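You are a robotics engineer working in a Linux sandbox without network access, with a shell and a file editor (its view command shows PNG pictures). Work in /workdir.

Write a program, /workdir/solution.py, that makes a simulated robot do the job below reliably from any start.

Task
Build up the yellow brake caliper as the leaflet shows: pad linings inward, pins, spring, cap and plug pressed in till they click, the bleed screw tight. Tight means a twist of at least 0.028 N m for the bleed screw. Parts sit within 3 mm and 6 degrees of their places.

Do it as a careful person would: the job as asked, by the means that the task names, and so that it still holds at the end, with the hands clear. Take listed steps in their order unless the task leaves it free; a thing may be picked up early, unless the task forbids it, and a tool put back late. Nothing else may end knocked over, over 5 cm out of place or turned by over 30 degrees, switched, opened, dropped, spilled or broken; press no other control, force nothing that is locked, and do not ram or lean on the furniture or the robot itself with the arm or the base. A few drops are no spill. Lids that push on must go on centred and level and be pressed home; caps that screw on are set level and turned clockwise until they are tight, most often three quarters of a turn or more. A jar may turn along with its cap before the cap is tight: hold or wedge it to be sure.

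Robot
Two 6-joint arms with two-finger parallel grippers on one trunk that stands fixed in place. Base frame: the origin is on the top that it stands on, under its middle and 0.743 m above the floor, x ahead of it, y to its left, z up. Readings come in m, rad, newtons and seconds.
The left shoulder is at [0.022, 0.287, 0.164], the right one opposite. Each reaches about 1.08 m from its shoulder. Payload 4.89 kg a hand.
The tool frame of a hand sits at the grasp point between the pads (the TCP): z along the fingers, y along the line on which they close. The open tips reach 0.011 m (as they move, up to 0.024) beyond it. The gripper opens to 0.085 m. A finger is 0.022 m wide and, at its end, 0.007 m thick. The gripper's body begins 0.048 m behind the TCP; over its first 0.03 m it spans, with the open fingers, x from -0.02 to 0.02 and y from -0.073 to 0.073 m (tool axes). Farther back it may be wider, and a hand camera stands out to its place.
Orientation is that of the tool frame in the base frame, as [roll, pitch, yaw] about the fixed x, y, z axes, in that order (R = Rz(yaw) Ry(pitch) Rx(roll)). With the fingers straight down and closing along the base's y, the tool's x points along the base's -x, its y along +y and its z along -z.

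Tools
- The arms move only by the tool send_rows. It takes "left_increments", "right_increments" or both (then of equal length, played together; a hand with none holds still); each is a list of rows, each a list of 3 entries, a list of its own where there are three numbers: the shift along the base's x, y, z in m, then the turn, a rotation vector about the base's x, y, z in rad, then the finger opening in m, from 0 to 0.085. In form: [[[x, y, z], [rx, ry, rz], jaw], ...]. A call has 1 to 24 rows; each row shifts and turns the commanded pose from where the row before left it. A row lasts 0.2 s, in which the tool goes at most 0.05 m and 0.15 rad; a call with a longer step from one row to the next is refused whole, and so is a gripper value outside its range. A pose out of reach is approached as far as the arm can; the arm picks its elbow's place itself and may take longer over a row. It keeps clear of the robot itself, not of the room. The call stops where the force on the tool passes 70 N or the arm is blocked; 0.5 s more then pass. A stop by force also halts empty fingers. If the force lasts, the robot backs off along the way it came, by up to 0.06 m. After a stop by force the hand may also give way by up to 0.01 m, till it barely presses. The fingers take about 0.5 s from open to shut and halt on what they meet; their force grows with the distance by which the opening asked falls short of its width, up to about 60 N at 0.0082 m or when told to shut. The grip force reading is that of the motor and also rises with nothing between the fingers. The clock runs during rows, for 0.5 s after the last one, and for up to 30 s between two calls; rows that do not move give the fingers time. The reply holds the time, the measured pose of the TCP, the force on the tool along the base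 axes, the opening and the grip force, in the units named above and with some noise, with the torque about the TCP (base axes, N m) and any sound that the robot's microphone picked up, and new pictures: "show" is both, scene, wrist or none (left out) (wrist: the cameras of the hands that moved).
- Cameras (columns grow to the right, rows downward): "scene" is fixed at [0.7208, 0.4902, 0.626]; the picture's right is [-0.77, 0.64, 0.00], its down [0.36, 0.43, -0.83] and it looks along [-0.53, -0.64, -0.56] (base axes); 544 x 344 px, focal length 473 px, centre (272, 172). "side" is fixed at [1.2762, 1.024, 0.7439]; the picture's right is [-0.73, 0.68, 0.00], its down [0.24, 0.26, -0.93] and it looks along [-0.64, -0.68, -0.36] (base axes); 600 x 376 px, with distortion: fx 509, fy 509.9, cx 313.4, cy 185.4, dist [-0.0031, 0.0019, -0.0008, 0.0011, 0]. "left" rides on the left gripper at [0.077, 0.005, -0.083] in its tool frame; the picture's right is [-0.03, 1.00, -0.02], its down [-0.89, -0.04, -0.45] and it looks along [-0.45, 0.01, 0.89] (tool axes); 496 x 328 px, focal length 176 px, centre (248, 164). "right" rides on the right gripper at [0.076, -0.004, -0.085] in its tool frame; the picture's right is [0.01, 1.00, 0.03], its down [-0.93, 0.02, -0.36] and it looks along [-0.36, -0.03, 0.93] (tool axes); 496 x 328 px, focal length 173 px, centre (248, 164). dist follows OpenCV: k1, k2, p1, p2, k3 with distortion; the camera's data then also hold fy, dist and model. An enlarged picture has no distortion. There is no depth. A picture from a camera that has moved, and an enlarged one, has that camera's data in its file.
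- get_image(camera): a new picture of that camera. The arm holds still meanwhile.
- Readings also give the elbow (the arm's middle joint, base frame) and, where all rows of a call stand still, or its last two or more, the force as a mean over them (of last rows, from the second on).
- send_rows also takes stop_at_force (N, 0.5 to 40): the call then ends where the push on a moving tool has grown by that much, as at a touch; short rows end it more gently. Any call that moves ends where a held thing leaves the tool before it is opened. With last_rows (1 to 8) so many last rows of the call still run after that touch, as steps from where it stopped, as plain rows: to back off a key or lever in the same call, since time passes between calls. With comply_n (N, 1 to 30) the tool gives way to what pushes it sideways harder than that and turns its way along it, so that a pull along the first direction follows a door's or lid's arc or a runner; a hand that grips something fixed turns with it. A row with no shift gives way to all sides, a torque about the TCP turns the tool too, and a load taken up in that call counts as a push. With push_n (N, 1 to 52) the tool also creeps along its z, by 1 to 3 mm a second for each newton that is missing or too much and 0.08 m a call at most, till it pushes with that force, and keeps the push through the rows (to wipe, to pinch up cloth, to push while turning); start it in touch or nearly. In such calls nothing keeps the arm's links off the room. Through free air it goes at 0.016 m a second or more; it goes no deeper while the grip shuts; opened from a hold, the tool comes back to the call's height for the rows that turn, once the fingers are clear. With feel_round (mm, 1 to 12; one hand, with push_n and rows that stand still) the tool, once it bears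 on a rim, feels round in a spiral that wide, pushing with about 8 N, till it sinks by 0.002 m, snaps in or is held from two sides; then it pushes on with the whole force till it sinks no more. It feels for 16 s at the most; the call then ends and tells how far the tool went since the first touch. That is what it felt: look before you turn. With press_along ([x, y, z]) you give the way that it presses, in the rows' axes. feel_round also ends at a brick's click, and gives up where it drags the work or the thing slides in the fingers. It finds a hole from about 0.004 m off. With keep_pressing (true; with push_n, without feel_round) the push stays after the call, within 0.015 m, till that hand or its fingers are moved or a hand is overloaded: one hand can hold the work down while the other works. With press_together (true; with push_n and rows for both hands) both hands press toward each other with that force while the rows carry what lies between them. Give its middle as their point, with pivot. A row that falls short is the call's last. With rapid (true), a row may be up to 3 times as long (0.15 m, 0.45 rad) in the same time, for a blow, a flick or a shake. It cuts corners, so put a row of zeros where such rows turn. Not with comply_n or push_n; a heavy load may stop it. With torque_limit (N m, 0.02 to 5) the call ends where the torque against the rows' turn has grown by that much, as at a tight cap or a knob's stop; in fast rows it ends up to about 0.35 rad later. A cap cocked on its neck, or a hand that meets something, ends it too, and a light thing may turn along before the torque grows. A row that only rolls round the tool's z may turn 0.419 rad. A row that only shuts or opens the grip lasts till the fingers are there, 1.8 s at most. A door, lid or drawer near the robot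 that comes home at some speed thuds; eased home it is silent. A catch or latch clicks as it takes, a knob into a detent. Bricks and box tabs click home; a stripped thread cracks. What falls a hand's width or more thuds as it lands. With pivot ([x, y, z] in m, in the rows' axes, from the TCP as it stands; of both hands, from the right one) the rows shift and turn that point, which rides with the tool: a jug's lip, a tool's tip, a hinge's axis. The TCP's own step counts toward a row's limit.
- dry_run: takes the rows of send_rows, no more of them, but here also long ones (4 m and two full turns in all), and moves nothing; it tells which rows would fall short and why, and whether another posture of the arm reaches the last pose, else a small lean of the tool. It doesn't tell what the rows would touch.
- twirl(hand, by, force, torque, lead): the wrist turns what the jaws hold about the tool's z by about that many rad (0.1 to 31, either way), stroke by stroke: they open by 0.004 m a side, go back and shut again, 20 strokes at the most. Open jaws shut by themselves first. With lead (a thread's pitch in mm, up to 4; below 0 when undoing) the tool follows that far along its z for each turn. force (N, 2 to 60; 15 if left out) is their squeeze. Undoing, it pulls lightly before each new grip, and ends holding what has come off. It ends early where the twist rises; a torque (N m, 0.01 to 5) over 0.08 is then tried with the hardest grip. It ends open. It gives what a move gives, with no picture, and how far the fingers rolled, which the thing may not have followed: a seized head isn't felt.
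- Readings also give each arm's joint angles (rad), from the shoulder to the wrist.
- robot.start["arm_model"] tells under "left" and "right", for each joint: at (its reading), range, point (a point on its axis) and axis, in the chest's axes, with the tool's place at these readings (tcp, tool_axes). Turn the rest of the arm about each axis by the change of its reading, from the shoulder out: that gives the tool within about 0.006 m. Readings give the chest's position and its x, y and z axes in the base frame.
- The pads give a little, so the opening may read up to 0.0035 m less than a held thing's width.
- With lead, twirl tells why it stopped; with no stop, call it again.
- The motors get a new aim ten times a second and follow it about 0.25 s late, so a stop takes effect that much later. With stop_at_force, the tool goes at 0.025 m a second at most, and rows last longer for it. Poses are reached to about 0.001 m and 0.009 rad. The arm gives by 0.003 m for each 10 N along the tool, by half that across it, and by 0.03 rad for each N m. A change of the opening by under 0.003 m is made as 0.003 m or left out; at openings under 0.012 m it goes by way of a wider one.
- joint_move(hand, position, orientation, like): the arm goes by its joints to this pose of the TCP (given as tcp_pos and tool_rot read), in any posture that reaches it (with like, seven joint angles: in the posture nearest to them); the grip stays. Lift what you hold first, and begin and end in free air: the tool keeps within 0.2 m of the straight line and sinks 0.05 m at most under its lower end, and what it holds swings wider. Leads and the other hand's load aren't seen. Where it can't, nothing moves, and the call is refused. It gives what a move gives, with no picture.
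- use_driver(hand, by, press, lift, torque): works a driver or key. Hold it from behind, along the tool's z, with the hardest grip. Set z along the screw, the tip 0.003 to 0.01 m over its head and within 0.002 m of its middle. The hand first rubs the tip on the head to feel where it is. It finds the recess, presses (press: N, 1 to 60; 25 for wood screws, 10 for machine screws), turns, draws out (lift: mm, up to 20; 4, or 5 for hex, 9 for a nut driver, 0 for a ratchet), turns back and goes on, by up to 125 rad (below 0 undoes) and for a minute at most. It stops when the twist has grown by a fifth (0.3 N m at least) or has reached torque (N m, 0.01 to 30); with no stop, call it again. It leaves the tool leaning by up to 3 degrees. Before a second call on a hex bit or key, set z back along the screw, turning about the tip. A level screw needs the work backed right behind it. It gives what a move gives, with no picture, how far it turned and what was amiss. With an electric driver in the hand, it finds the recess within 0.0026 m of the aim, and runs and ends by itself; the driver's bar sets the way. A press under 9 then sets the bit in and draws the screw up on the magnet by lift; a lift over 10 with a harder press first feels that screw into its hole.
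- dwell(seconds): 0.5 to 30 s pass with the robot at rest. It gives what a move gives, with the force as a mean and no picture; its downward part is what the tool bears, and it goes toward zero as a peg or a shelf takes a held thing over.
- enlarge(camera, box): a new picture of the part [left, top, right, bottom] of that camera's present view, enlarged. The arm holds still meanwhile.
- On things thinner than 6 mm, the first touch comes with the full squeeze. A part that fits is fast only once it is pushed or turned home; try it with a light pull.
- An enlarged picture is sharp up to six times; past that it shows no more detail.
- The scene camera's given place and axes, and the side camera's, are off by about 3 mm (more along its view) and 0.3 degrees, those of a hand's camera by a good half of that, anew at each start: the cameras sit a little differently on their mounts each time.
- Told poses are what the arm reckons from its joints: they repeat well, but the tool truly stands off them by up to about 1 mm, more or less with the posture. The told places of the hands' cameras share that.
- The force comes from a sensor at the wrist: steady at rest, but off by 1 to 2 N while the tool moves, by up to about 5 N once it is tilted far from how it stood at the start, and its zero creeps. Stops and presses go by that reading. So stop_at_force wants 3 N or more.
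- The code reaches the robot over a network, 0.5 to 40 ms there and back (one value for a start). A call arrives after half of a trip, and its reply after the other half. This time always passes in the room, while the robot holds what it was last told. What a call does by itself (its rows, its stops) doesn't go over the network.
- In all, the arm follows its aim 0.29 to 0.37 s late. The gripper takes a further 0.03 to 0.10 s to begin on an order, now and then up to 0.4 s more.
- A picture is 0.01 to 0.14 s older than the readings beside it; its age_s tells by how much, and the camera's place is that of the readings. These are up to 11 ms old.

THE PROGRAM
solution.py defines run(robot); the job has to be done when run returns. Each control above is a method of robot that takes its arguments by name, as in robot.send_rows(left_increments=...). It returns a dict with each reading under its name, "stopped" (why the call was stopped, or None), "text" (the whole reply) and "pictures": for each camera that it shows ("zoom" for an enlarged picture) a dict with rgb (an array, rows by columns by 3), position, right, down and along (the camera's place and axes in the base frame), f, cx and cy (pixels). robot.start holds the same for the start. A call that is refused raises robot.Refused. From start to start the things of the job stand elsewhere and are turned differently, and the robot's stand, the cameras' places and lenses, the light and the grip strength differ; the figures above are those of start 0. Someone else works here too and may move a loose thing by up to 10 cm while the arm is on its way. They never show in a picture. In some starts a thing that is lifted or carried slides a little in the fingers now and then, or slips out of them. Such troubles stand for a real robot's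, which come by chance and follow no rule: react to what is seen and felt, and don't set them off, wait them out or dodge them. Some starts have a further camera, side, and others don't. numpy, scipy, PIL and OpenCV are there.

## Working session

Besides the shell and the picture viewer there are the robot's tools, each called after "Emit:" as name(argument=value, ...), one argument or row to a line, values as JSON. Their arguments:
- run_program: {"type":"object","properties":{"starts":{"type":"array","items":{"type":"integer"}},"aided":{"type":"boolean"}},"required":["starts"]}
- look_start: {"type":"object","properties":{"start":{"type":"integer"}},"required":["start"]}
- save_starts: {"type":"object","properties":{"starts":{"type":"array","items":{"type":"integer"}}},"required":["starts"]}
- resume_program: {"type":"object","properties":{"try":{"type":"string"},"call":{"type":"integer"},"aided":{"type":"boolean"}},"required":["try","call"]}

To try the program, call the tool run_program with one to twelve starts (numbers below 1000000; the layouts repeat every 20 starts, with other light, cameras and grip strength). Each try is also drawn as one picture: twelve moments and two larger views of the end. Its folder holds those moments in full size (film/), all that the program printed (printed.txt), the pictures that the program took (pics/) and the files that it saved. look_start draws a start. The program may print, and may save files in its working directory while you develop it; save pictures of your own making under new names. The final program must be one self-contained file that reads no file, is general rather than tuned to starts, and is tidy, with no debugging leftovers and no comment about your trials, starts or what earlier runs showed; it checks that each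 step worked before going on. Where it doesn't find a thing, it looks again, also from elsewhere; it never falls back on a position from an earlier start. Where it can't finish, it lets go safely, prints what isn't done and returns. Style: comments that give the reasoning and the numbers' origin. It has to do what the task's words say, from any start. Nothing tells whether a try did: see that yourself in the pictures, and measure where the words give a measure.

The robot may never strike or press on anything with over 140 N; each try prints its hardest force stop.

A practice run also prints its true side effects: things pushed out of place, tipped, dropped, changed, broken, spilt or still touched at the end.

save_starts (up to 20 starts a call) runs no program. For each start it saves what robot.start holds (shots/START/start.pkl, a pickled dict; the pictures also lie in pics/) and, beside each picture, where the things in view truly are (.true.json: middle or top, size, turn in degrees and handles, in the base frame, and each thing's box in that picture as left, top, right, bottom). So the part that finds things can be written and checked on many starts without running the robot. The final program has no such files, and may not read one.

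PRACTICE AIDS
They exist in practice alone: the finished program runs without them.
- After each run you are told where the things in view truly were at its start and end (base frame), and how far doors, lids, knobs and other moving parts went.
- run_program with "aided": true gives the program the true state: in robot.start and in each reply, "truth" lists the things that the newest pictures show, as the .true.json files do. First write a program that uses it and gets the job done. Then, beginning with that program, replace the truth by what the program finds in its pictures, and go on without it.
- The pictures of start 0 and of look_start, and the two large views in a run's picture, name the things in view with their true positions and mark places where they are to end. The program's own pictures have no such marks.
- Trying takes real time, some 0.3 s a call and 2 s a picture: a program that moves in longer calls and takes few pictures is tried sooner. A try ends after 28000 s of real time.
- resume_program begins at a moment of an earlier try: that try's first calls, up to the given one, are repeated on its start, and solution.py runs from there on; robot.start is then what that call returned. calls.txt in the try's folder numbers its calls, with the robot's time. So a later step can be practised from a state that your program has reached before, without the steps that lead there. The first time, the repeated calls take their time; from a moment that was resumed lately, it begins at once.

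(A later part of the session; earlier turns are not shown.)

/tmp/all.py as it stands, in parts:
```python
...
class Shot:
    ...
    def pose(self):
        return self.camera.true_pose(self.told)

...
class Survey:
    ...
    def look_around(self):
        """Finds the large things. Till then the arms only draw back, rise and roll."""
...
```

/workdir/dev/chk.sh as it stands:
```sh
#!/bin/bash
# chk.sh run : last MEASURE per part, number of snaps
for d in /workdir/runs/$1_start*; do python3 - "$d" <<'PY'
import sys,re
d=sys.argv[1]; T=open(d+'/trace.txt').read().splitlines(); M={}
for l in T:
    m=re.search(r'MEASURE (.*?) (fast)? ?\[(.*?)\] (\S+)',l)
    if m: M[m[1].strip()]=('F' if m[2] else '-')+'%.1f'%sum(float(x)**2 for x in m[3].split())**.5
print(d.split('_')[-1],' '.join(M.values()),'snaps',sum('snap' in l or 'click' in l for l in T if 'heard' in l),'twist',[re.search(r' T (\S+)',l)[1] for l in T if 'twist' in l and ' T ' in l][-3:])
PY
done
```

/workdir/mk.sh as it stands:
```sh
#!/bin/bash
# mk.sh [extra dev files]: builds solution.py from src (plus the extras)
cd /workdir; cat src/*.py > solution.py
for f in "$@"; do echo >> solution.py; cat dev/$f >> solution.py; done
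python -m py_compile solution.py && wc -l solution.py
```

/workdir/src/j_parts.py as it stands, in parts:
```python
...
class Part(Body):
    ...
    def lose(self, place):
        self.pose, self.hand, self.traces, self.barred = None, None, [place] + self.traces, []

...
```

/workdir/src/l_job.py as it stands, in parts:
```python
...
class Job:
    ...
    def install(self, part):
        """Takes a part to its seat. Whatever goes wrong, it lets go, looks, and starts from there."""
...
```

```bash
cd /workdir && dev/chk.sh 056; ls dev | grep -v "^t[0-9]"; grep -n " 11[3-7]\.\|^ *1[0-9][0-9] " runs/055_start273/calls.txt | cut -c1-140 | tail -30; head -3 runs/055_start273/calls.txt | cut -c1-200
```

```text
start273 -1.7 -0.4 F1.0 F0.1 F0.1 F0.2 F0.3 F0.4 snaps 5 twist ['0.17', '0.15', '0.15']
start320 -0.4 -0.9 F1.0 F1.1 F0.1 F0.0 F0.0 F0.2 snaps 5 twist ['0.08', '0.11', '0.12']
start321 -0.8 -0.8 F0.4 F0.2 F0.1 F0.1 F0.1 F0.5 snaps 5 twist ['0.16', '0.16', '0.16']
start322 -0.7 -0.9 F0.4 F0.4 F0.1 F0.1 F0.2 F0.5 snaps 5 twist ['0.12', '0.11', '0.12']
start324 -0.7 -0.7 F0.5 F0.2 F0.1 F0.1 F0.3 F0.4 snaps 5 twist ['0.16', '0.17', '0.18']
start325 -0.6 -0.9 F1.0 F0.3 F0.1 F0.1 F0.1 F0.4 snaps 5 twist ['0.14', '0.13', '0.12']
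start327 -0.3 -0.4 F0.4 F0.4 F0.1 F0.1 F0.1 F0.6 snaps 5 twist ['0.14', '0.13', '0.14']
start328 -0.6 -1.1 F0.4 F0.4 F0.1 F0.1 F0.2 F0.4 snaps 5 twist ['0.17', '0.17', '0.15']
start329 -0.7 -0.8 F0.4 F0.3 F0.1 F0.0 F0.2 F0.5 snaps 5 twist ['0.14', '0.15', '0.14']
start330 -1.3 -1.0 F0.3 F0.3 F0.1 F0.2 F0.1 F0.5 snaps 5 twist ['0.1', '0.1', '0.09']
start331 -0.6 -1.0 F0.5 F0.3 F0.1 F0.1 F0.1 F0.6 snaps 5 twist ['0.13', '0.13', '0.13']
start332 -0.5 -0.3 F0.3 F0.2 F0.1 F0.1 F0.1 F0.6 snaps 5 twist ['0.14', '0.14', '0.14']
armv.py
base.py
block_fit.pkl
cal_fit.pkl
cal_fit2.pkl
chk.sh
cstat.py
dd.py
debug.py
drop.py
drop1.py
e1.py
e10.py
e11.py
e12.py
e13.py
e14.py
e16.py
e2.py
e20.py
e21.py
e22.py
e23.py
e3.py
e4.py
e5.py
e6.py
e7.py
e8.py
e9.py
ed.py
exp1.py
final051.txt
fingers2.pkl
fitdims.py
good046.txt
kin.py
leafv.py
lib.py
lint.py
m_block.py
m_cal.py
m_cal2.py
m_fing.py
m_rack.py
m_rack2.py
mech.py
noside.py
p1.py
p2.py
p3.py
p4.py
p5.py
p6.py
p7.py
probe1.py
r1.py
survey2.pkl
sv.py
tr.sh
tri.py
ut.py
170:170 239.7 s send_rows
171:171 239.7 s enlarge
172:172 239.8 s enlarge
173:173 242.4 s enlarge
174:174 248.7 s enlarge
175:175 250.2 s enlarge
176:176 252.2 s dry_run
177:177 254.1 s send_rows
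178:178 254.1 s enlarge
179:179 254.6 s dry_run
180:180 256.1 s send_rows
181:181 256.1 s enlarge
182:182 259.1 s dry_run
183:183 260.5 s send_rows
184:184 260.6 s dry_run
185:185 262.3 s send_rows
186:186 262.3 s enlarge
187:187 262.4 s enlarge
188:188 265.6 s enlarge
189:189 273.2 s enlarge
190:190 275.1 s enlarge
191:191 277.6 s dry_run
192:192 278.6 s send_rows
193:193 278.6 s enlarge
194:194 279.0 s dry_run
195:195 280.5 s send_rows
196:196 280.5 s enlarge
197:197 283.7 s dry_run
198:198 285.6 s send_rows
199:199 285.6 s enlarge
1 2.6 s send_rows
2 6.3 s send_rows
3 6.4 s get_image
```

```bash
cd /workdir && awk '$2>105 && $2<135' runs/055_start273/calls.txt; tail -3 runs/055_start273/calls.txt; cat dev/r1.py; cat src/g_rig.py; cat src/i_bench.py
```

```text
96 105.1 s dry_run
97 106.2 s send_rows
98 107.8 s send_rows
99 108.9 s send_rows
100 110.6 s send_rows
101 110.7 s dry_run
102 110.7 s dry_run
103 112.1 s send_rows
104 113.1 s send_rows
105 114.6 s send_rows
106 115.1 s dry_run
107 116.5 s send_rows
108 116.6 s enlarge
109 116.7 s enlarge
110 120.1 s enlarge
111 129.4 s dry_run
112 130.5 s send_rows
113 130.5 s dry_run
114 131.6 s send_rows
115 131.6 s enlarge
116 132.0 s dry_run
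117 133.7 s send_rows
118 133.7 s enlarge
282 431.4 s send_rows
283 431.4 s dry_run
284 433.9 s send_rows
def run(robot):
    rig=Rig(robot); bench=Bench(rig); sv=Survey(bench)
    sv.look_around()
    for side in(-1,1):
        p=Part('pad',PAD_KIND,(0,0,0)); p.pose=sv.rack.pose@upright(MM*np.array([0,side*RACK_SLOT_Y,83.9]),0); bench.things.append(p)
    sp=Body(SPRING,None); ok=sv.find_upright(sp,STEEL); bench.things.append(sp)
    print([round(t.match,2) for t in bench.things]); print(_pp(sv.caliper.pose))
    sv.calibrate('left'); print(_pp(sv.caliper.pose))
    for t,span in ((sv.block,0.12),(sv.rack,0.08),(sp,0.07)):
        if t.pose:
            shots=bench.look_at(t.pose.p,span); fit(t,[s for s in shots if s.camera.name in HANDS],doubt(0.005,0.0003,0,0.05),NEAR,bench.others())
    sv.calibrate('right'); print(_pp(sv.caliper.pose))
# ---------------------------------------------------------------------------------------------
# The robot's controls
# ---------------------------------------------------------------------------------------------

WIDE_OPEN, MOST_ROWS = 0.085, 24
ROW_SHIFT, ROW_TURN = 0.04, 0.14  # a little under what one row may take
GIVE = 0.3 * MM                   # how far the arm gives along the tool for each newton


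class Rig:
    """The robot, with its latest readings and whether it has heard a click."""

    def __init__(self, robot):
        self.robot, self.readings, self.clicked = robot, robot.start, False
        self.pictures = robot.start["pictures"]
        self.cameras = {name: Camera(name, picture) for name, picture in self.pictures.items()}
        self.first_shots = [Shot(self.cameras[name], picture, robot.start)
                            for name, picture in self.pictures.items()]
        self.mounts = {shot.camera.name: self.tool(shot.camera.name).inverse() @ shot.told
                       for shot in self.first_shots if shot.camera.name in HANDS}
        self.jaws = {hand: min(self.gap(hand), WIDE_OPEN) for hand in HANDS}
        self.tares = {hand: ZERO for hand in HANDS}

    def ask(self, control, **arguments):
        """The reply of a control."""
        try:
            return getattr(self.robot, control)(**arguments)
        except self.robot.Refused as refusal:
            raise Trouble(f"the robot refused: {refusal}") from refusal

    def call(self, control, **arguments):
        """Runs a control that moves; returns why it was stopped, or None."""
        self.readings = self.ask(control, **arguments)
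        self.clicked |= any(sound in str(self.readings.get("heard")) for sound in ("snap", "click"))
        return self.readings["stopped"]

    def tool(self, hand):
        return tool_pose(self.readings, hand)

    def gap(self, hand):
        return self.readings[f"{hand}_finger_gap"]

    def force(self, hand):
        return np.array(self.readings.get(f"{hand}_mean force", self.readings[f"{hand}_contact_force"]))

    def tare(self, hand):
        self.stay(hand, 2)
        self.tares[hand] = self.force(hand)

    def load(self, hand):
        """The force that has come onto the tool since it was last tared."""
        return self.force(hand) - self.tares[hand]

    def twist(self, hand):
        """The torque that resists a clockwise roll. One reading is off by up to 0.03 N m, hence five."""
        torques = []
        for _ in range(5):
            self.call("dwell", seconds=0.5)
            torques.append(self.readings[f"{hand}_torque"])
        return -np.mean(torques, 0) @ self.tool(hand).R[:, 2]

    def shot(self, name):
        return Shot(self.cameras[name], self.ask("get_image", camera=name)["pictures"][name], self.readings)

    def close_ups(self, names, points, margin, covers=()):
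        """Enlarged pictures of the points and so much around them, from those of the cameras that
        have a good part of them in view."""
        shots = []
        for name in names:
            camera = self.cameras[name]
            view = Shot(camera, self.pictures[name], self.readings)
            if name in HANDS:
                view.told = self.tool(name) @ self.mounts[name]
            if view.shows(points, covers).mean() < 0.2:
                continue
            pixels = view.project(points).clip(0, camera.size)
            span = np.ptp(pixels, axis=0) + 2 * margin * view.scale(points.mean(0))
            half = camera.size / 2 * np.clip((span / camera.size).max(), 1 / 6, 0.98)
            middle = np.clip((pixels.min(0) + pixels.max(0)) / 2, half, camera.size - half)
            reply = self.ask("enlarge", camera=name, box=[*(middle - half).tolist(), *(middle + half).tolist()])
            shots.append(Shot(camera, reply["pictures"]["zoom"], self.readings))
        return shots

    def rows(self, hand, poses, pace=ROW_SHIFT, spin_pace=ROW_TURN):
        rows, last = [], self.tool(hand)
        for pose in poses:
            shift, spin = pose.p - last.p, turn_between(last.R, pose.R)
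            count = max(1, math.ceil(norm(shift) / pace), math.ceil(norm(spin) / spin_pace))
            rows += [[(shift / count).tolist(), (spin / count).tolist(), float(self.jaws[hand])]] * count
            last = pose
        return rows

    def reaches(self, hand, poses):
        """Whether the arm can pass through the poses without meeting a joint's stop or the robot."""
        some = poses[::-math.ceil(len(poses) / MOST_ROWS)][::-1]
        reply = self.ask("dry_run", **{f"{hand}_increments": self.rows(hand, some, math.inf, math.inf)})
        return not any("fall short" in key for key in reply)

    def move(self, hand, *poses, pace=ROW_SHIFT, spin_pace=ROW_TURN, **limits):
        """Goes through the poses in straight lines; returns why it was stopped, or None."""
        rows = self.rows(hand, poses, pace, spin_pace)
        for at in range(0, len(rows), MOST_ROWS):
            stopped = self.call("send_rows", **{f"{hand}_increments": rows[at:at + MOST_ROWS]}, **limits)
            if stopped:
                return stopped
        return None

    def shift(self, hand, by, **options):
        return self.move(hand, self.tool(hand).shifted(by), **options)

    def roll(self, hand, angle, spin_pace, lead=0.0, **limits):
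        """Rolls the tool about its z, and advances it by lead for each turn."""
        goal = self.tool(hand) @ upright(lead * angle / math.tau * Z, angle)
        return self.move(hand, goal, spin_pace=spin_pace, **limits)

    def ease(self, hand):
        """Takes the load off the tool, a little less each time than the arm is said to give."""
        for _ in range(6):
            load, along = self.load(hand), self.tool(hand).R[:, 2]
            if norm(load) < 5:
                break
            self.shift(hand, GIVE * (0.7 * load + 0.3 * (load @ along) * along))

    def stay(self, hand, rows, **options):
        return self.move(hand, *[self.tool(hand)] * rows, **options)

    def grip(self, hand, jaw):
        self.jaws[hand] = jaw
        self.stay(hand, 1)

    def settle(self, hand, pose, point=ZERO, within=0.5 * MM):
        """Brings the tool, and above all that point of its frame, exactly to a pose nearby. The
        joints stick and slip by about 1 mm, so each round makes up only a part of the miss."""
        for share in (1, 0.7, 0.6, 0.6, 0.5, 0.5, 0.5):
            now = self.tool(hand)
            miss, spin = pose.out(point) - now.out(point), turn_between(now.R, pose.R)
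            if norm(miss) < within and norm(spin) < 0.008:
                break
            axes = turn(share * spin) @ now.R
            stopped = self.move(hand, Pose(now.out(point) + share * miss - axes @ point, axes), pace=0.015)
            if stopped:
                raise Trouble(stopped)


class Bench:
    """What stands where, and the arms' moves among it."""

    def __init__(self, rig):
        self.rig = rig
        self.things = []
        self.height, self.size = 0.0, 1.0  # of the bench top, and of the job's things
        self.busy = HANDS[1]               # the hand that was last at work

    def others(self, *but):
        """The things whose places are known and that no hand holds."""
        return [thing for thing in self.things if thing.pose and not thing.hand and thing not in but]

    def balls(self, hand, tool, first_limb=0):
        posture = Posture(hand, tool)
        return np.vstack([*posture.arm[first_limb:], posture.carried(hand_balls(WIDE_OPEN))])

    def room(self, hand, but=None, alone=False):
        """The room for an arm. With alone, only the shoulder of the other one counts. The leaflet's
        ends are seen from afar, to some 25 mm, so it counts as that much longer."""
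        other, things = (OTHER[hand], self.rig.tool(OTHER[hand])), self.others(but)
        things += [Body(LEAFLET, thing.pose @ Pose(x * X)) for thing in things if thing.shape is LEAFLET
                   for x in (-0.025, 0.025)]
        return Room(things, self.height, Posture(*other).arm[0] if alone else self.balls(*other))

    def route(self, hand, goal):
        """The poses that take a hand, with what it holds, through free air to a goal, or None."""
        loads = [thing.pose.out(thing.shape.skin[::12]) for thing in self.things if thing.hand == hand]
        load = np.insert(np.vstack([np.zeros((0, 3))] + loads), 3, 4 * MM, axis=1)
        return self.room(hand).way(hand, self.rig.tool(hand), goal, self.rig.jaws[hand], load, self.rig.reaches)

    def travel(self, hand, goal, route=None):
        """Takes a hand to a goal. If there is no way, it folds this arm up first, then the other."""
        route = route or self.route(hand, goal)
        for folding in (hand, OTHER[hand]):
            if not route:
                self.fold(folding)
                route = self.route(hand, goal)
        if not route:
            raise OutOfReach(f"the {hand} arm has no free way to {goal.p.round(3)}")
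        stopped = self.rig.move(hand, *route)
        if stopped:
            raise Trouble(stopped)

    def swings(self, hand):
        """The swings that an arm can get to: the foot of its upper arm sweeps round some 70 mm over
        the bench and cannot pass a taller thing."""
        room, now = self.room(hand, alone=True), Posture(hand, self.rig.tool(hand)).swing

        def gap(swing):
            return room.gaps(Posture(hand, parked(hand, swing)).arm[1]).min()

        least = min(2 * MM, gap(now) - MM)
        return [now] + [swing for step in (-0.1, 0.1) for swing in itertools.takewhile(
            lambda swing: abs(swing) < 2 and gap(swing) > least, itertools.count(now + step, step))]

    def parking(self, hand):
        """Returns a function that tells, for poses of this hand, how much room the other arm can
        leave them (1 is plenty) and where it best waits for that, swinging as little as may be."""
        idle, own = OTHER[hand], self.swings(hand)
        room, swings = self.room(idle, alone=True), self.swings(idle)
        stands = [(pose, self.balls(idle, pose, 1),
                   room.around(Posture(idle, pose), WIDE_OPEN) / 3 - abs(swing - swings[0]) / 10)
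                  for swing in swings for pose in [parked(idle, swing)]]

        def best_for(poses):
            needed = np.vstack([self.balls(hand, pose) for pose in poses])
            rated = [(min(1, gaps_between(balls, needed).min() / (3 * ROOM_WANTED)), worth, pose)
                     for pose, balls, worth in stands]
            left, _, pose = max(rated, key=lambda entry: entry[0] + entry[1])
            gets_there = all(min(own) - 0.1 < Posture(hand, pose).swing < max(own) + 0.1 for pose in poses)
            return (min(1, 3 * left) if gets_there else -1), pose

        return best_for

    def fold(self, hand):
        """Takes a hand up and to its own side, as far as there is a way."""
        tool = self.rig.tool(hand)
        swing = bearings(hand, tool)[0]
        for pose in [parked(hand, min(swing, most)) for most in (0.3, 0.7, swing)] + [tool.shifted(0.15 * Z)]:
            route = self.route(hand, pose)
            if route:
                self.travel(hand, pose, route)
                return

    def make_way(self, hand, poses):
        """Takes the other arm out of the way of these poses, after this one if it bars the way."""
        idle, pose = OTHER[hand], self.parking(hand)(poses)[1]
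        if norm(self.rig.tool(idle).p - pose.p) > 0.01:
            route = self.route(idle, pose)
            if not route:
                self.fold(hand)
            self.travel(idle, pose, route)
        self.busy = hand

    def viewpoints(self, hand, place, aside=0.0):
        """Poses with room to spare from which the hand's camera looks down on a place of the bench,
        past the fingers, in the order of their roll."""
        room, found = self.room(hand, alone=True), []
        for yaw in np.arange(8) * 45 * DEG:
            axes = pointing_down(yaw)
            poses = [Pose(place * (1, 1, 0) + (self.height + height) * Z + axes @ (-0.035, aside, 0), axes)
                     for height in (0.19, 0.26, 0.34)]
            found += [pose for pose in poses
                      if min(room.around(Posture(hand, pose), jaw) for jaw in (0, WIDE_OPEN)) > 0.6][:1]
        return sorted(found, key=lambda pose: Posture(hand, pose).roll)

    def go_over(self, place):
        """Takes a hand to where its camera looks down on a place of the bench, if one can get there."""
        def effort(choice):
            hand, pose = choice
            _, reach, height, roll = bearings(hand, pose)
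            # Close to its shoulder an arm stands in its own view.
            return ((hand != self.busy) + 10 * height + 20 * max(0, 0.33 - reach) +
                    0.3 * abs(roll - Posture(hand, self.rig.tool(hand)).roll))

        parking = functools.cache(self.parking)
        choices = sorted(((hand, pose) for hand in HANDS for pose in self.viewpoints(hand, place)), key=effort)
        roomy = ((hand, pose) for hand, pose in choices if parking(hand)([pose])[0] > 0.5)
        for hand, pose in itertools.islice(roomy, 4):
            with contextlib.suppress(OutOfReach):
                self.make_way(hand, [pose, pose.shifted(-0.1 * Z)])
                self.travel(hand, pose)
                break

    def look_at(self, place, span):
        """A close-up of a place of the bench and so much round it, from a hand over it."""
        self.go_over(place)
        square = place + box((-span, 0, span), (-span, 0, span), (0.02,))
        return self.rig.close_ups([self.busy], square, 0)
```

```bash
cd /workdir && cat > dev/res1.py <<'E'
_run2=run
def run(robot):
    pics={}
    for c in ('scene','left','right'):
        pics[c]=robot.get_image(camera=c)['pictures'][c]
    robot.start['pictures']=pics
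    _run2(robot)
def _build(self):
    self.survey.look_around()
    p=self.parts[0]; p.pose=self.caliper.pose@p.seat; self.done.append(p)
    self.parts[1].lose(np.array([0.18,0.235,0.05]))
    for part in self.parts[1:3]:
        self.install(part); self.done.append(part)
Job.build=_build
E
./mk.sh debug.py res1.py
```

```text
2420 solution.py
```

Emit:
resume_program(
  try="055_start273",
  call=284,
)

```text
start 273: the program ran to its end; ended at 1496 s after 574 calls; force stops 0; side effects: none; picture: runs/057_start273/film.png
truly, at the start (base frame, m): caliper pad middle [0.17, 0.236, 0.042], turned 77.0 degrees; caliper pad middle [0.235, 0.222, 0.042], turned 77.0 degrees; pad pin middle [0.127, -0.155, 0.024], turned -126.0 degrees; pad pin middle [0.1, -0.194, 0.024], turned -126.0 degrees; pad spring middle [0.337, 0.197, 0.006], turned -103.0 degrees; bleed screw middle [0.111, -0.261, 0.016], turned -93.0 degrees; dust cap middle [0.041, -0.194, 0.019], turned 105.0 degrees; inlet plug middle [0.083, -0.3, 0.014], turned 51.0 degrees; leaflet middle [0.404, -0.134, 0.117], turned -74.0 degrees; brake cleaner can middle [0.629, 0.516, 0.093], turned -87.0 degrees
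truly, at the end (base frame, m): caliper pad middle [0.21, 0.227, 0.023], turned 77.0 degrees; caliper pad middle [0.158, 0.053, 0.061], turned -95.0 degrees; pad pin middle [0.127, -0.155, 0.024], turned -126.0 degrees; pad pin middle [0.1, -0.194, 0.024], turned -126.0 degrees; pad spring middle [0.337, 0.197, 0.006], turned -103.0 degrees; bleed screw middle [0.111, -0.261, 0.016], turned -93.0 degrees; dust cap middle [0.041, -0.194, 0.019], turned 105.0 degrees; inlet plug middle [0.083, -0.3, 0.014], turned 51.0 degrees
front pad: the fingers met something on their way down
front pad: neither hand has room to take it
front pad: neither hand has room to take it
front pad: neither hand has room to take it
Stopped: the front pad could not be put in. Not fitted: front pad, first pin, second pin, spring, bleed screw, inlet plug, dust cap
real 1402 s, cpu 618, 266 pictures, 237 MB
```

```bash
cd /workdir && grep -n "as_fallen\|PRINT\|PLAN\|MEASURE\|RACK" runs/057_start273/trace.txt | cut -c1-170 | head -60; n=$(grep -n PLAN runs/057_start273/trace.txt | head -1 | cut -d: -f1); sed -n "$n,+30p" runs/057_start273/trace.txt | cut -c1-250
```

```text
27: 442.4  fit#22 match_among RACK [204.3, 229.7, -6.5] [-0.0, -0.0, 77.4] s0.998 d[0.3, -1.1, 0.0] m0.66 n1541 ['sc13', 'ri14']
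28: 442.4  fit#23 match_among RACK [204.3, 229.7, -6.5] [-0.0, -0.0, 77.4] s0.998 d[3.1, 1.7, 0.0] m0.66 n1541 ['sc13', 'ri14']
29: 442.4  fit#24 match_among RACK [208.2, 230.3, -6.7] [-0.0, 0.0, -108.6] s0.998 d[-1.4, 2.3, -0.1] m0.25 n1537 ['sc13', 'ri14']
30: 442.4  fit#25 match_among RACK [211.5, 218.5, -6.6] [0.0, 0.0, 167.4] s0.998 d[1.9, -1.1, -0.1] m0.27 n1517 ['sc13', 'ri14']
31: 442.4  fit#26 right_way_round RACK [204.3, 229.7, -6.5] [-0.0, 0.0, -102.6] s0.998 d[0.0, -0.0, 0.0] m0.66 n1541 ['sc13', 'ri14']
32: 442.4  fit#27 right_way_round RACK [204.3, 229.7, -6.5] [-0.0, -0.0, 77.4] s0.998 d[-0.0, -0.0, -0.0] m0.66 n1541 ['sc13', 'ri14']
45: 460.2  fit#36 follow RACK [204.0, 229.3, -6.7] [-0.0, 0.0, -102.8] s0.998 d[-0.3, -0.5, -0.2] m0.66 n448 ['ri19']
144: 490.6  fit#124 as_fallen PAD [246.0, 220.0, 33.1] [90.0, 0.0, 77.9] s0.998 d[1.2, 1.0, -0.0] m0.45 n383 ['ri24', 'ri29']
145: 490.6 PLAN front pad left  REST lean 106 cost 1.10 short 0.033 [[0.32, 0.21, 0.03, 0.11], [0.88, 0.14, 0.04, 1.66]]
167: 532.9 PRINT front pad: the fingers met something on their way down
172: 543.0  fit#129 follow RACK [204.5, 228.8, -7.1] [-0.0, 0.0, -102.7] s0.998 d[0.5, -0.4, -0.0] m0.70 n454 ['ri35']
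264: 562.8  fit#215 as_fallen PAD [255.4, 216.3, 16.9] [90.0, 0.0, 77.4] s0.998 d[-0.3, 0.2, -0.2] m0.31 n320 ['ri40', 'ri41']
267: 567.4  fit#216 follow RACK [204.2, 228.7, -7.1] [-0.0, 0.0, -102.6] s0.998 d[-0.3, -0.1, -0.0] m0.66 n451 ['ri42']
357: 585.3  fit#302 as_fallen PAD [245.1, 219.6, 17.4] [90.0, -0.0, 78.2] s0.998 d[1.8, 0.7, 0.2] m0.38 n342 ['ri47', 'ri48']
358: 585.3 PRINT front pad: neither hand has room to take it
361: 599.9  fit#303 follow RACK [204.2, 229.0, -7.1] [-0.0, 0.0, -102.7] s0.998 d[0.1, 0.3, 0.0] m0.72 n453 ['ri49']
451: 617.1  fit#389 as_fallen PAD [185.4, 232.4, 17.1] [90.0, -0.0, -103.4] s0.998 d[0.2, 1.5, -0.1] m0.26 n392 ['ri54', 'ri55']
454: 621.3  fit#390 follow RACK [204.4, 229.0, -7.1] [-0.0, 0.0, -102.7] s0.998 d[0.2, 0.0, 0.0] m0.70 n437 ['ri56']
544: 639.0  fit#476 as_fallen PAD [230.7, 259.6, 17.2] [90.0, -0.0, 164.0] s0.998 d[-0.0, 2.7, 0.1] m0.30 n473 ['ri61', 'ri62']
547: 643.8  fit#477 follow RACK [203.7, 228.9, -7.1] [-0.0, 0.0, -102.7] s0.998 d[-0.7, -0.2, 0.0] m0.68 n288 ['ri63']
637: 661.1  fit#563 as_fallen PAD [218.7, 189.8, 17.2] [90.0, -0.0, -11.2] s0.998 d[-0.7, -0.1, -0.0] m0.16 n468 ['ri68', 'ri69']
642: 667.0  fit#564 follow RACK [204.4, 228.8, -7.2] [-0.0, 0.0, -102.7] s0.998 d[0.8, -0.1, -0.1] m0.71 n559 ['ri70']
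732: 685.1  fit#650 as_fallen PAD [245.0, 219.7, 17.4] [90.0, -0.0, 78.7] s0.998 d[-2.9, 0.4, 0.2] m0.37 n368 ['ri75', 'ri76']
735: 689.8  fit#651 follow RACK [204.4, 229.0, -7.1] [-0.0, -0.0, -102.7] s0.998 d[-0.0, 0.2, 0.0] m0.59 n564 ['ri77']
828: 715.0  fit#737 as_fallen PAD [123.0, 393.8, 5.2] [90.0, 0.0, 180.0] s0.998 d[-4.8, 2.7, 0.0] m0.39 n335 ['ri82', 'ri83']
831: 720.4  fit#738 follow RACK [203.9, 229.8, -7.1] [-0.0, -0.0, -102.7] s0.998 d[-0.5, 0.8, 0.1] m0.58 n400 ['ri84']
938: 739.1  fit#841 as_fallen PAD [182.1, 213.3, 17.1] [90.0, -0.0, -100.5] s0.998 d[1.2, 3.0, -0.0] m0.15 n366 ['ri91', 'ri92']
1024: 758.5  fit#923 as_fallen PAD [223.4, 225.2, 17.3] [90.0, -0.0, 77.3] s0.998 d[0.8, -1.9, 0.2] m0.32 n392 ['ri100', 'ri101']
1107: 826.8  fit#987 follow RACK [204.8, 229.0, -7.0] [-0.0, -0.0, -102.7] s0.998 d[0.9, -0.8, 0.0] m0.68 n405 ['ri112']
1242: 876.3  fit#1110 as_fallen PAD [139.1, -37.7, 50.2] [90.0, 0.0, -96.8] s0.998 d[2.3, 0.1, 0.0] m0.04 n388 ['ri122', 'ri123']
1286: 904.2  fit#1148 follow RACK [204.0, 230.2, -7.0] [-0.0, 0.0, -102.8] s0.998 d[-0.9, 1.2, 0.0] m0.66 n443 ['ri128']
1393: 924.7  fit#1251 as_fallen PAD [186.8, 239.0, 17.1] [90.0, 0.0, -105.1] s0.998 d[-0.8, -1.1, -0.0] m0.18 n305 ['ri135', 'ri136']
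1497: 949.5  fit#1349 as_fallen PAD [105.1, 126.0, 86.1] [90.0, 0.0, -89.9] s0.998 d[0.9, 0.9, -0.1] m0.24 n719 ['ri142', 'ri143']
1587: 975.6  fit#1431 as_fallen PAD [125.2, 395.8, 5.2] [90.0, -0.0, 180.0] s0.998 d[-1.8, -3.3, 0.1] m0.37 n220 ['ri148', 'ri149']
1588: 975.6 PRINT front pad: neither hand has room to take it
1591: 983.1  fit#1432 follow RACK [204.3, 229.2, -7.0] [-0.0, 0.0, -102.7] s0.998 d[0.4, -1.1, 0.0] m0.74 n190 ['ri150']
1681: 999.9  fit#1518 as_fallen PAD [151.2, 234.0, 17.3] [90.0, -0.0, -99.5] s0.998 d[1.4, -0.1, 0.1] m0.27 n353 ['ri155', 'ri156']
1684:1004.2  fit#1519 follow RACK [204.2, 229.5, -7.0] [-0.0, 0.0, -102.8] s0.998 d[-0.2, 0.3, 0.0] m0.69 n462 ['ri157']
1774:1019.9  fit#1605 as_fallen PAD [218.6, 262.4, 32.5] [90.0, -0.0, 167.4] s0.998 d[-0.4, 0.3, -0.2] m0.35 n483 ['ri162', 'ri163']
1777:1023.9  fit#1606 follow RACK [204.2, 229.5, -7.0] [-0.0, 0.0, -102.8] s0.998 d[-0.0, -0.0, -0.0] m0.70 n437 ['ri164']
1867:1040.5  fit#1692 as_fallen PAD [245.9, 219.1, 17.2] [90.0, 0.0, 76.3] s0.998 d[-0.2, -0.6, -0.0] m0.36 n398 ['ri169', 'ri170']
1870:1045.5  fit#1693 follow RACK [204.9, 229.5, -7.0] [-0.0, -0.0, -102.9] s0.998 d[0.7, 0.0, -0.0] m0.57 n416 ['ri171']
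1960:1062.4  fit#1779 as_fallen PAD [175.4, 231.3, 17.2] [90.0, 0.0, -102.0] s0.998 d[0.5, 0.8, 0.0] m0.26 n358 ['ri176', 'ri177']
2048:1081.8  fit#1861 as_fallen PAD [-4.6, 444.0, 5.2] [90.0, 0.0, 0.1] s0.998 d[-0.0, 0.0, 0.0] m0.64 n238 ['le182', 'le183']
2053:1101.7  fit#1862 follow RACK [204.7, 228.9, -7.0] [-0.0, -0.0, -102.7] s0.998 d[-0.2, -0.6, 0.1] m0.64 n479 ['ri184']
2143:1117.7  fit#1948 as_fallen PAD [243.5, 217.1, 17.3] [90.0, -0.0, 77.3] s0.998 d[-2.4, 2.6, 0.1] m0.28 n451 ['ri189', 'ri190']
2236:1165.4  fit#2030 as_fallen PAD [-67.1, -158.3, 64.8] [-0.0, -0.0, -123.7] s0.998 d[-2.0, 0.8, -0.0] m0.02 n1186 ['le198', 'ri199']
2327:1203.3  fit#2112 as_fallen PAD [369.5, -302.4, 64.9] [-0.1, -0.0, -75.6] s0.998 d[0.9, -3.3, 0.1] m0.16 n983 ['ri204', 'le205']
2425:1245.0  fit#2194 as_fallen PAD [-35.7, -188.0, 64.8] [0.0, -0.0, -5.8] s0.998 d[0.8, -0.9, 0.0] m0.01 n1126 ['ri210', 'le211']
2432:1265.0  fit#2195 follow RACK [204.7, 228.8, -7.0] [-0.0, -0.0, -102.7] s0.998 d[-0.0, -0.1, -0.0] m0.67 n404 ['ri212']
2522:1282.4  fit#2281 as_fallen PAD [191.0, 262.1, 17.3] [90.0, -0.0, 169.5] s0.998 d[0.2, -1.8, 0.1] m0.16 n597 ['ri217', 'ri218']
2605:1325.5  fit#2356 follow RACK [203.4, 230.0, -6.9] [-0.0, 0.0, -102.8] s0.998 d[-1.3, 1.2, 0.0] m0.68 n446 ['ri227']
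2712:1345.4  fit#2459 as_fallen PAD [185.9, 237.6, 17.7] [90.0, -0.0, -103.7] s0.998 d[-0.9, -1.6, 0.0] m0.20 n303 ['ri234', 'ri235']
2816:1369.7  fit#2557 as_fallen PAD [131.2, 60.0, 76.7] [-90.0, -0.0, -94.5] s0.998 d[-0.9, 1.3, 0.0] m0.09 n1358 ['ri241', 'ri242']
2906:1397.0  fit#2639 as_fallen PAD [91.5, 361.6, 5.1] [90.0, 0.0, -90.1] s0.998 d[-0.1, -1.4, -0.0] m0.33 n218 ['ri247', 'ri248']
2994:1415.1  fit#2721 as_fallen PAD [26.8, 360.6, 5.1] [90.0, -0.0, 89.8] s0.998 d[-2.8, 2.6, -0.0] m0.43 n382 ['ri253', 'ri254']
3130:1463.2  fit#2841 as_fallen PAD [-35.0, -22.4, 64.9] [0.0, -0.0, -82.2] s0.998 d[-0.2, 1.6, 0.1] m0.21 n959 ['le264', 'le265']
3131:1463.2 PRINT front pad: neither hand has room to take it
3132:1463.2 PRINT Stopped: the front pad could not be put in. Not fitted: front pad, first pin, second pin, spring, bleed screw, inlet plug, dust cap
3138:1495.7 PRINT real 1402 s, cpu 618, 266 pictures, 237 MB
 490.6 PLAN front pad left  REST lean 106 cost 1.10 short 0.033 [[0.32, 0.21, 0.03, 0.11], [0.88, 0.14, 0.04, 1.66]]
 490.6  way right [1.01 0.64 0.18 1.8 ] [ 1.01  0.27  0.6  -1.5 ] room [1. 1.] top 0.60 n 25
 499.8 make_way travel r 24  [88.5, -121.0, 599.9] F [0.9, -0.2, 0.3] gap 85.1 0.1 {'head pan, tilt': [-0.134, 1.012]}
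 500.7 make_way travel r 1  [88.5, -120.7, 599.9] F [0.9, -0.1, 0.4] gap 85.1 0.0 {'head pan, tilt': [-0.134, 1.012]}
 501.6 calibrate grip l 1  [87.9, 719.8, 599.7] F [0.2, -0.1, -0.3] gap 85.1 0.1 {'head pan, tilt': [-0.134, 1.012]}
 501.6  way left [-1.94  0.27  0.6  -1.51] [ 1.03  0.45  0.18 -1.33] room [1. 1.] top 0.59 n 29
 507.2 calibrate travel l 24  [453.6, 352.3, 374.0] F [0.1, 0.6, 0.0] gap 85.1 0.0 {'head pan, tilt': [-0.134, 1.012]}
 512.6 calibrate travel l 24  [177.5, -33.8, 180.8] F [-0.3, 0.3, -0.3] gap 85.1 0.1 {'head pan, tilt': [-0.134, 1.012]}
 512.6  way left [ 1.03  0.45  0.18 -1.33] [ 1.18  0.3   0.18 -1.18] room [1. 1.] top 0.18 n 7
 514.8 calibrate travel l 7  [50.8, 93.3, 181.8] F [-0.1, -0.3, -0.5] gap 85.1 0.0 {'head pan, tilt': [-0.134, 1.012]}
 514.8  way left [ 1.18  0.3   0.18 -1.18] [0.93 0.25 0.18 1.71] room [1. 1.] top 0.18 n 24
 520.4 calibrate travel l 24  [100.2, 142.4, 181.8] F [0.1, -0.2, 0.1] gap 85.1 0.0 {'head pan, tilt': [-0.134, 1.012]}
 520.4  fit#125 calibrated_fit CALIPER [139.3, 54.4, -6.9] [-0.1, -0.0, -94.7] s0.998 d[0.3, 0.2, 1.1] m0.71 n15197 ['sc8', 'le9', 'ri10', 'ri25', 'ri26', 'ri27', 'ri28', 'le30', 'le31', 'le32', 'le33']
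 520.4  fit#126 calibrated_fit CALIPER [139.3, 54.5, -6.9] [-0.1, -0.0, -94.7] s0.998 d[0.0, 0.0, -0.1] m0.70 n15164 ['sc8', 'le9', 'ri10', 'ri25', 'ri26', 'ri27', 'ri28', 'le30', 'le31', 'le32', 'le33']
 520.4  way left [0.93 0.25 0.18 1.71] [0.3  0.25 0.06 0.09] room [1. 1.] top 0.18 n 18
 527.9 take travel l 18  [263.9, 217.4, 58.3] F [0.3, 1.7, 0.4] gap 82.5 0.0 {'head pan, tilt': [-0.134, 1.012]}
 527.9  fit#127 match_among PAD [246.3, 220.5, 21.2] [106.1, 1.0, 78.2] s0.998 d[2.3, 0.1, 0.3] m0.69 n328 ['le34']
 527.9  fit#128 match_among PAD [246.4, 220.5, 21.2] [106.1, 1.0, 78.2] s0.998 d[0.2, 0.1, 0.3] m0.70 n328 ['le34']
 529.1 take settle l 2  [245.0, 221.1, 46.2] F [0.2, 1.0, 0.4] gap 82.5 0.1 {'head pan, tilt': [-0.134, 1.012]}
 531.0 attempt take l 1 {'stop_at_force': 7.0} [227.4, 224.7, 37.3] F [-0.6, 1.7, 1.2] gap 82.5 0.0 {'stopped': "stopped in row 1 (left hand): the force on the tool changed by as much as was asked; the commanded pose now lies on the row's line, as fa
 531.8 take grip l 1  [227.5, 224.7, 37.4] F [-0.5, 1.9, 0.9] gap 82.5 0.1 {'head pan, tilt': [-0.134, 1.012]}
 532.9 attempt take l 2  [266.9, 216.5, 58.6] F [-0.3, 1.8, 0.3] gap 82.5 0.2 {'head pan, tilt': [-0.134, 1.012]}
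 532.9 PRINT front pad: the fingers met something on their way down
 532.9  way left [0.3  0.26 0.06 0.08] [ 0.25  0.27  0.6  -1.5 ] room [1. 1.] top 0.60 n 22
 538.5 make_way travel l 22  [287.6, 222.7, 599.7] F [-0.2, 0.1, -0.6] gap 82.5 0.0 {'head pan, tilt': [-0.134, 1.012]}
 538.5  way right [ 1.01  0.27  0.6  -1.49] [ 1.14  0.67  0.18 -1.22] room [1. 1.] top 0.58 n 19
 543.0 go_over travel r 19  [221.4, 245.1, 182.1] F [0.2, 0.4, 1.4] gap 85.1 0.0 {'head pan, tilt': [-0.134, 1.012]}
 543.0  fit#129 follow RACK [204.5, 228.8, -7.1] [-0.0, 0.0, -102.7] s0.998 d[0.5, -0.4, -0.0] m0.70 n454 ['ri35']
 543.0  fit#130 match_among PAD [175.6, 221.4, 76.6] [-0.0, 0.0, -102.9] s0.998 d[-0.1, 2.1, 0.0] m0.32 n207 ['ri36']
 543.0  fit#131 match_among PAD [179.0, 236.4, 76.7] [0.0, 0.0, -102.9] s0.998 d[0.3, 1.2, 0.0] m0.31 n190 ['ri36']
 543.0  fit#132 match_among PAD [237.8, 205.8, 76.6] [0.0, -0.0, -103.3] s0.998 d[1.4, -1.0, -0.0] m0.17 n341 ['ri36']
```

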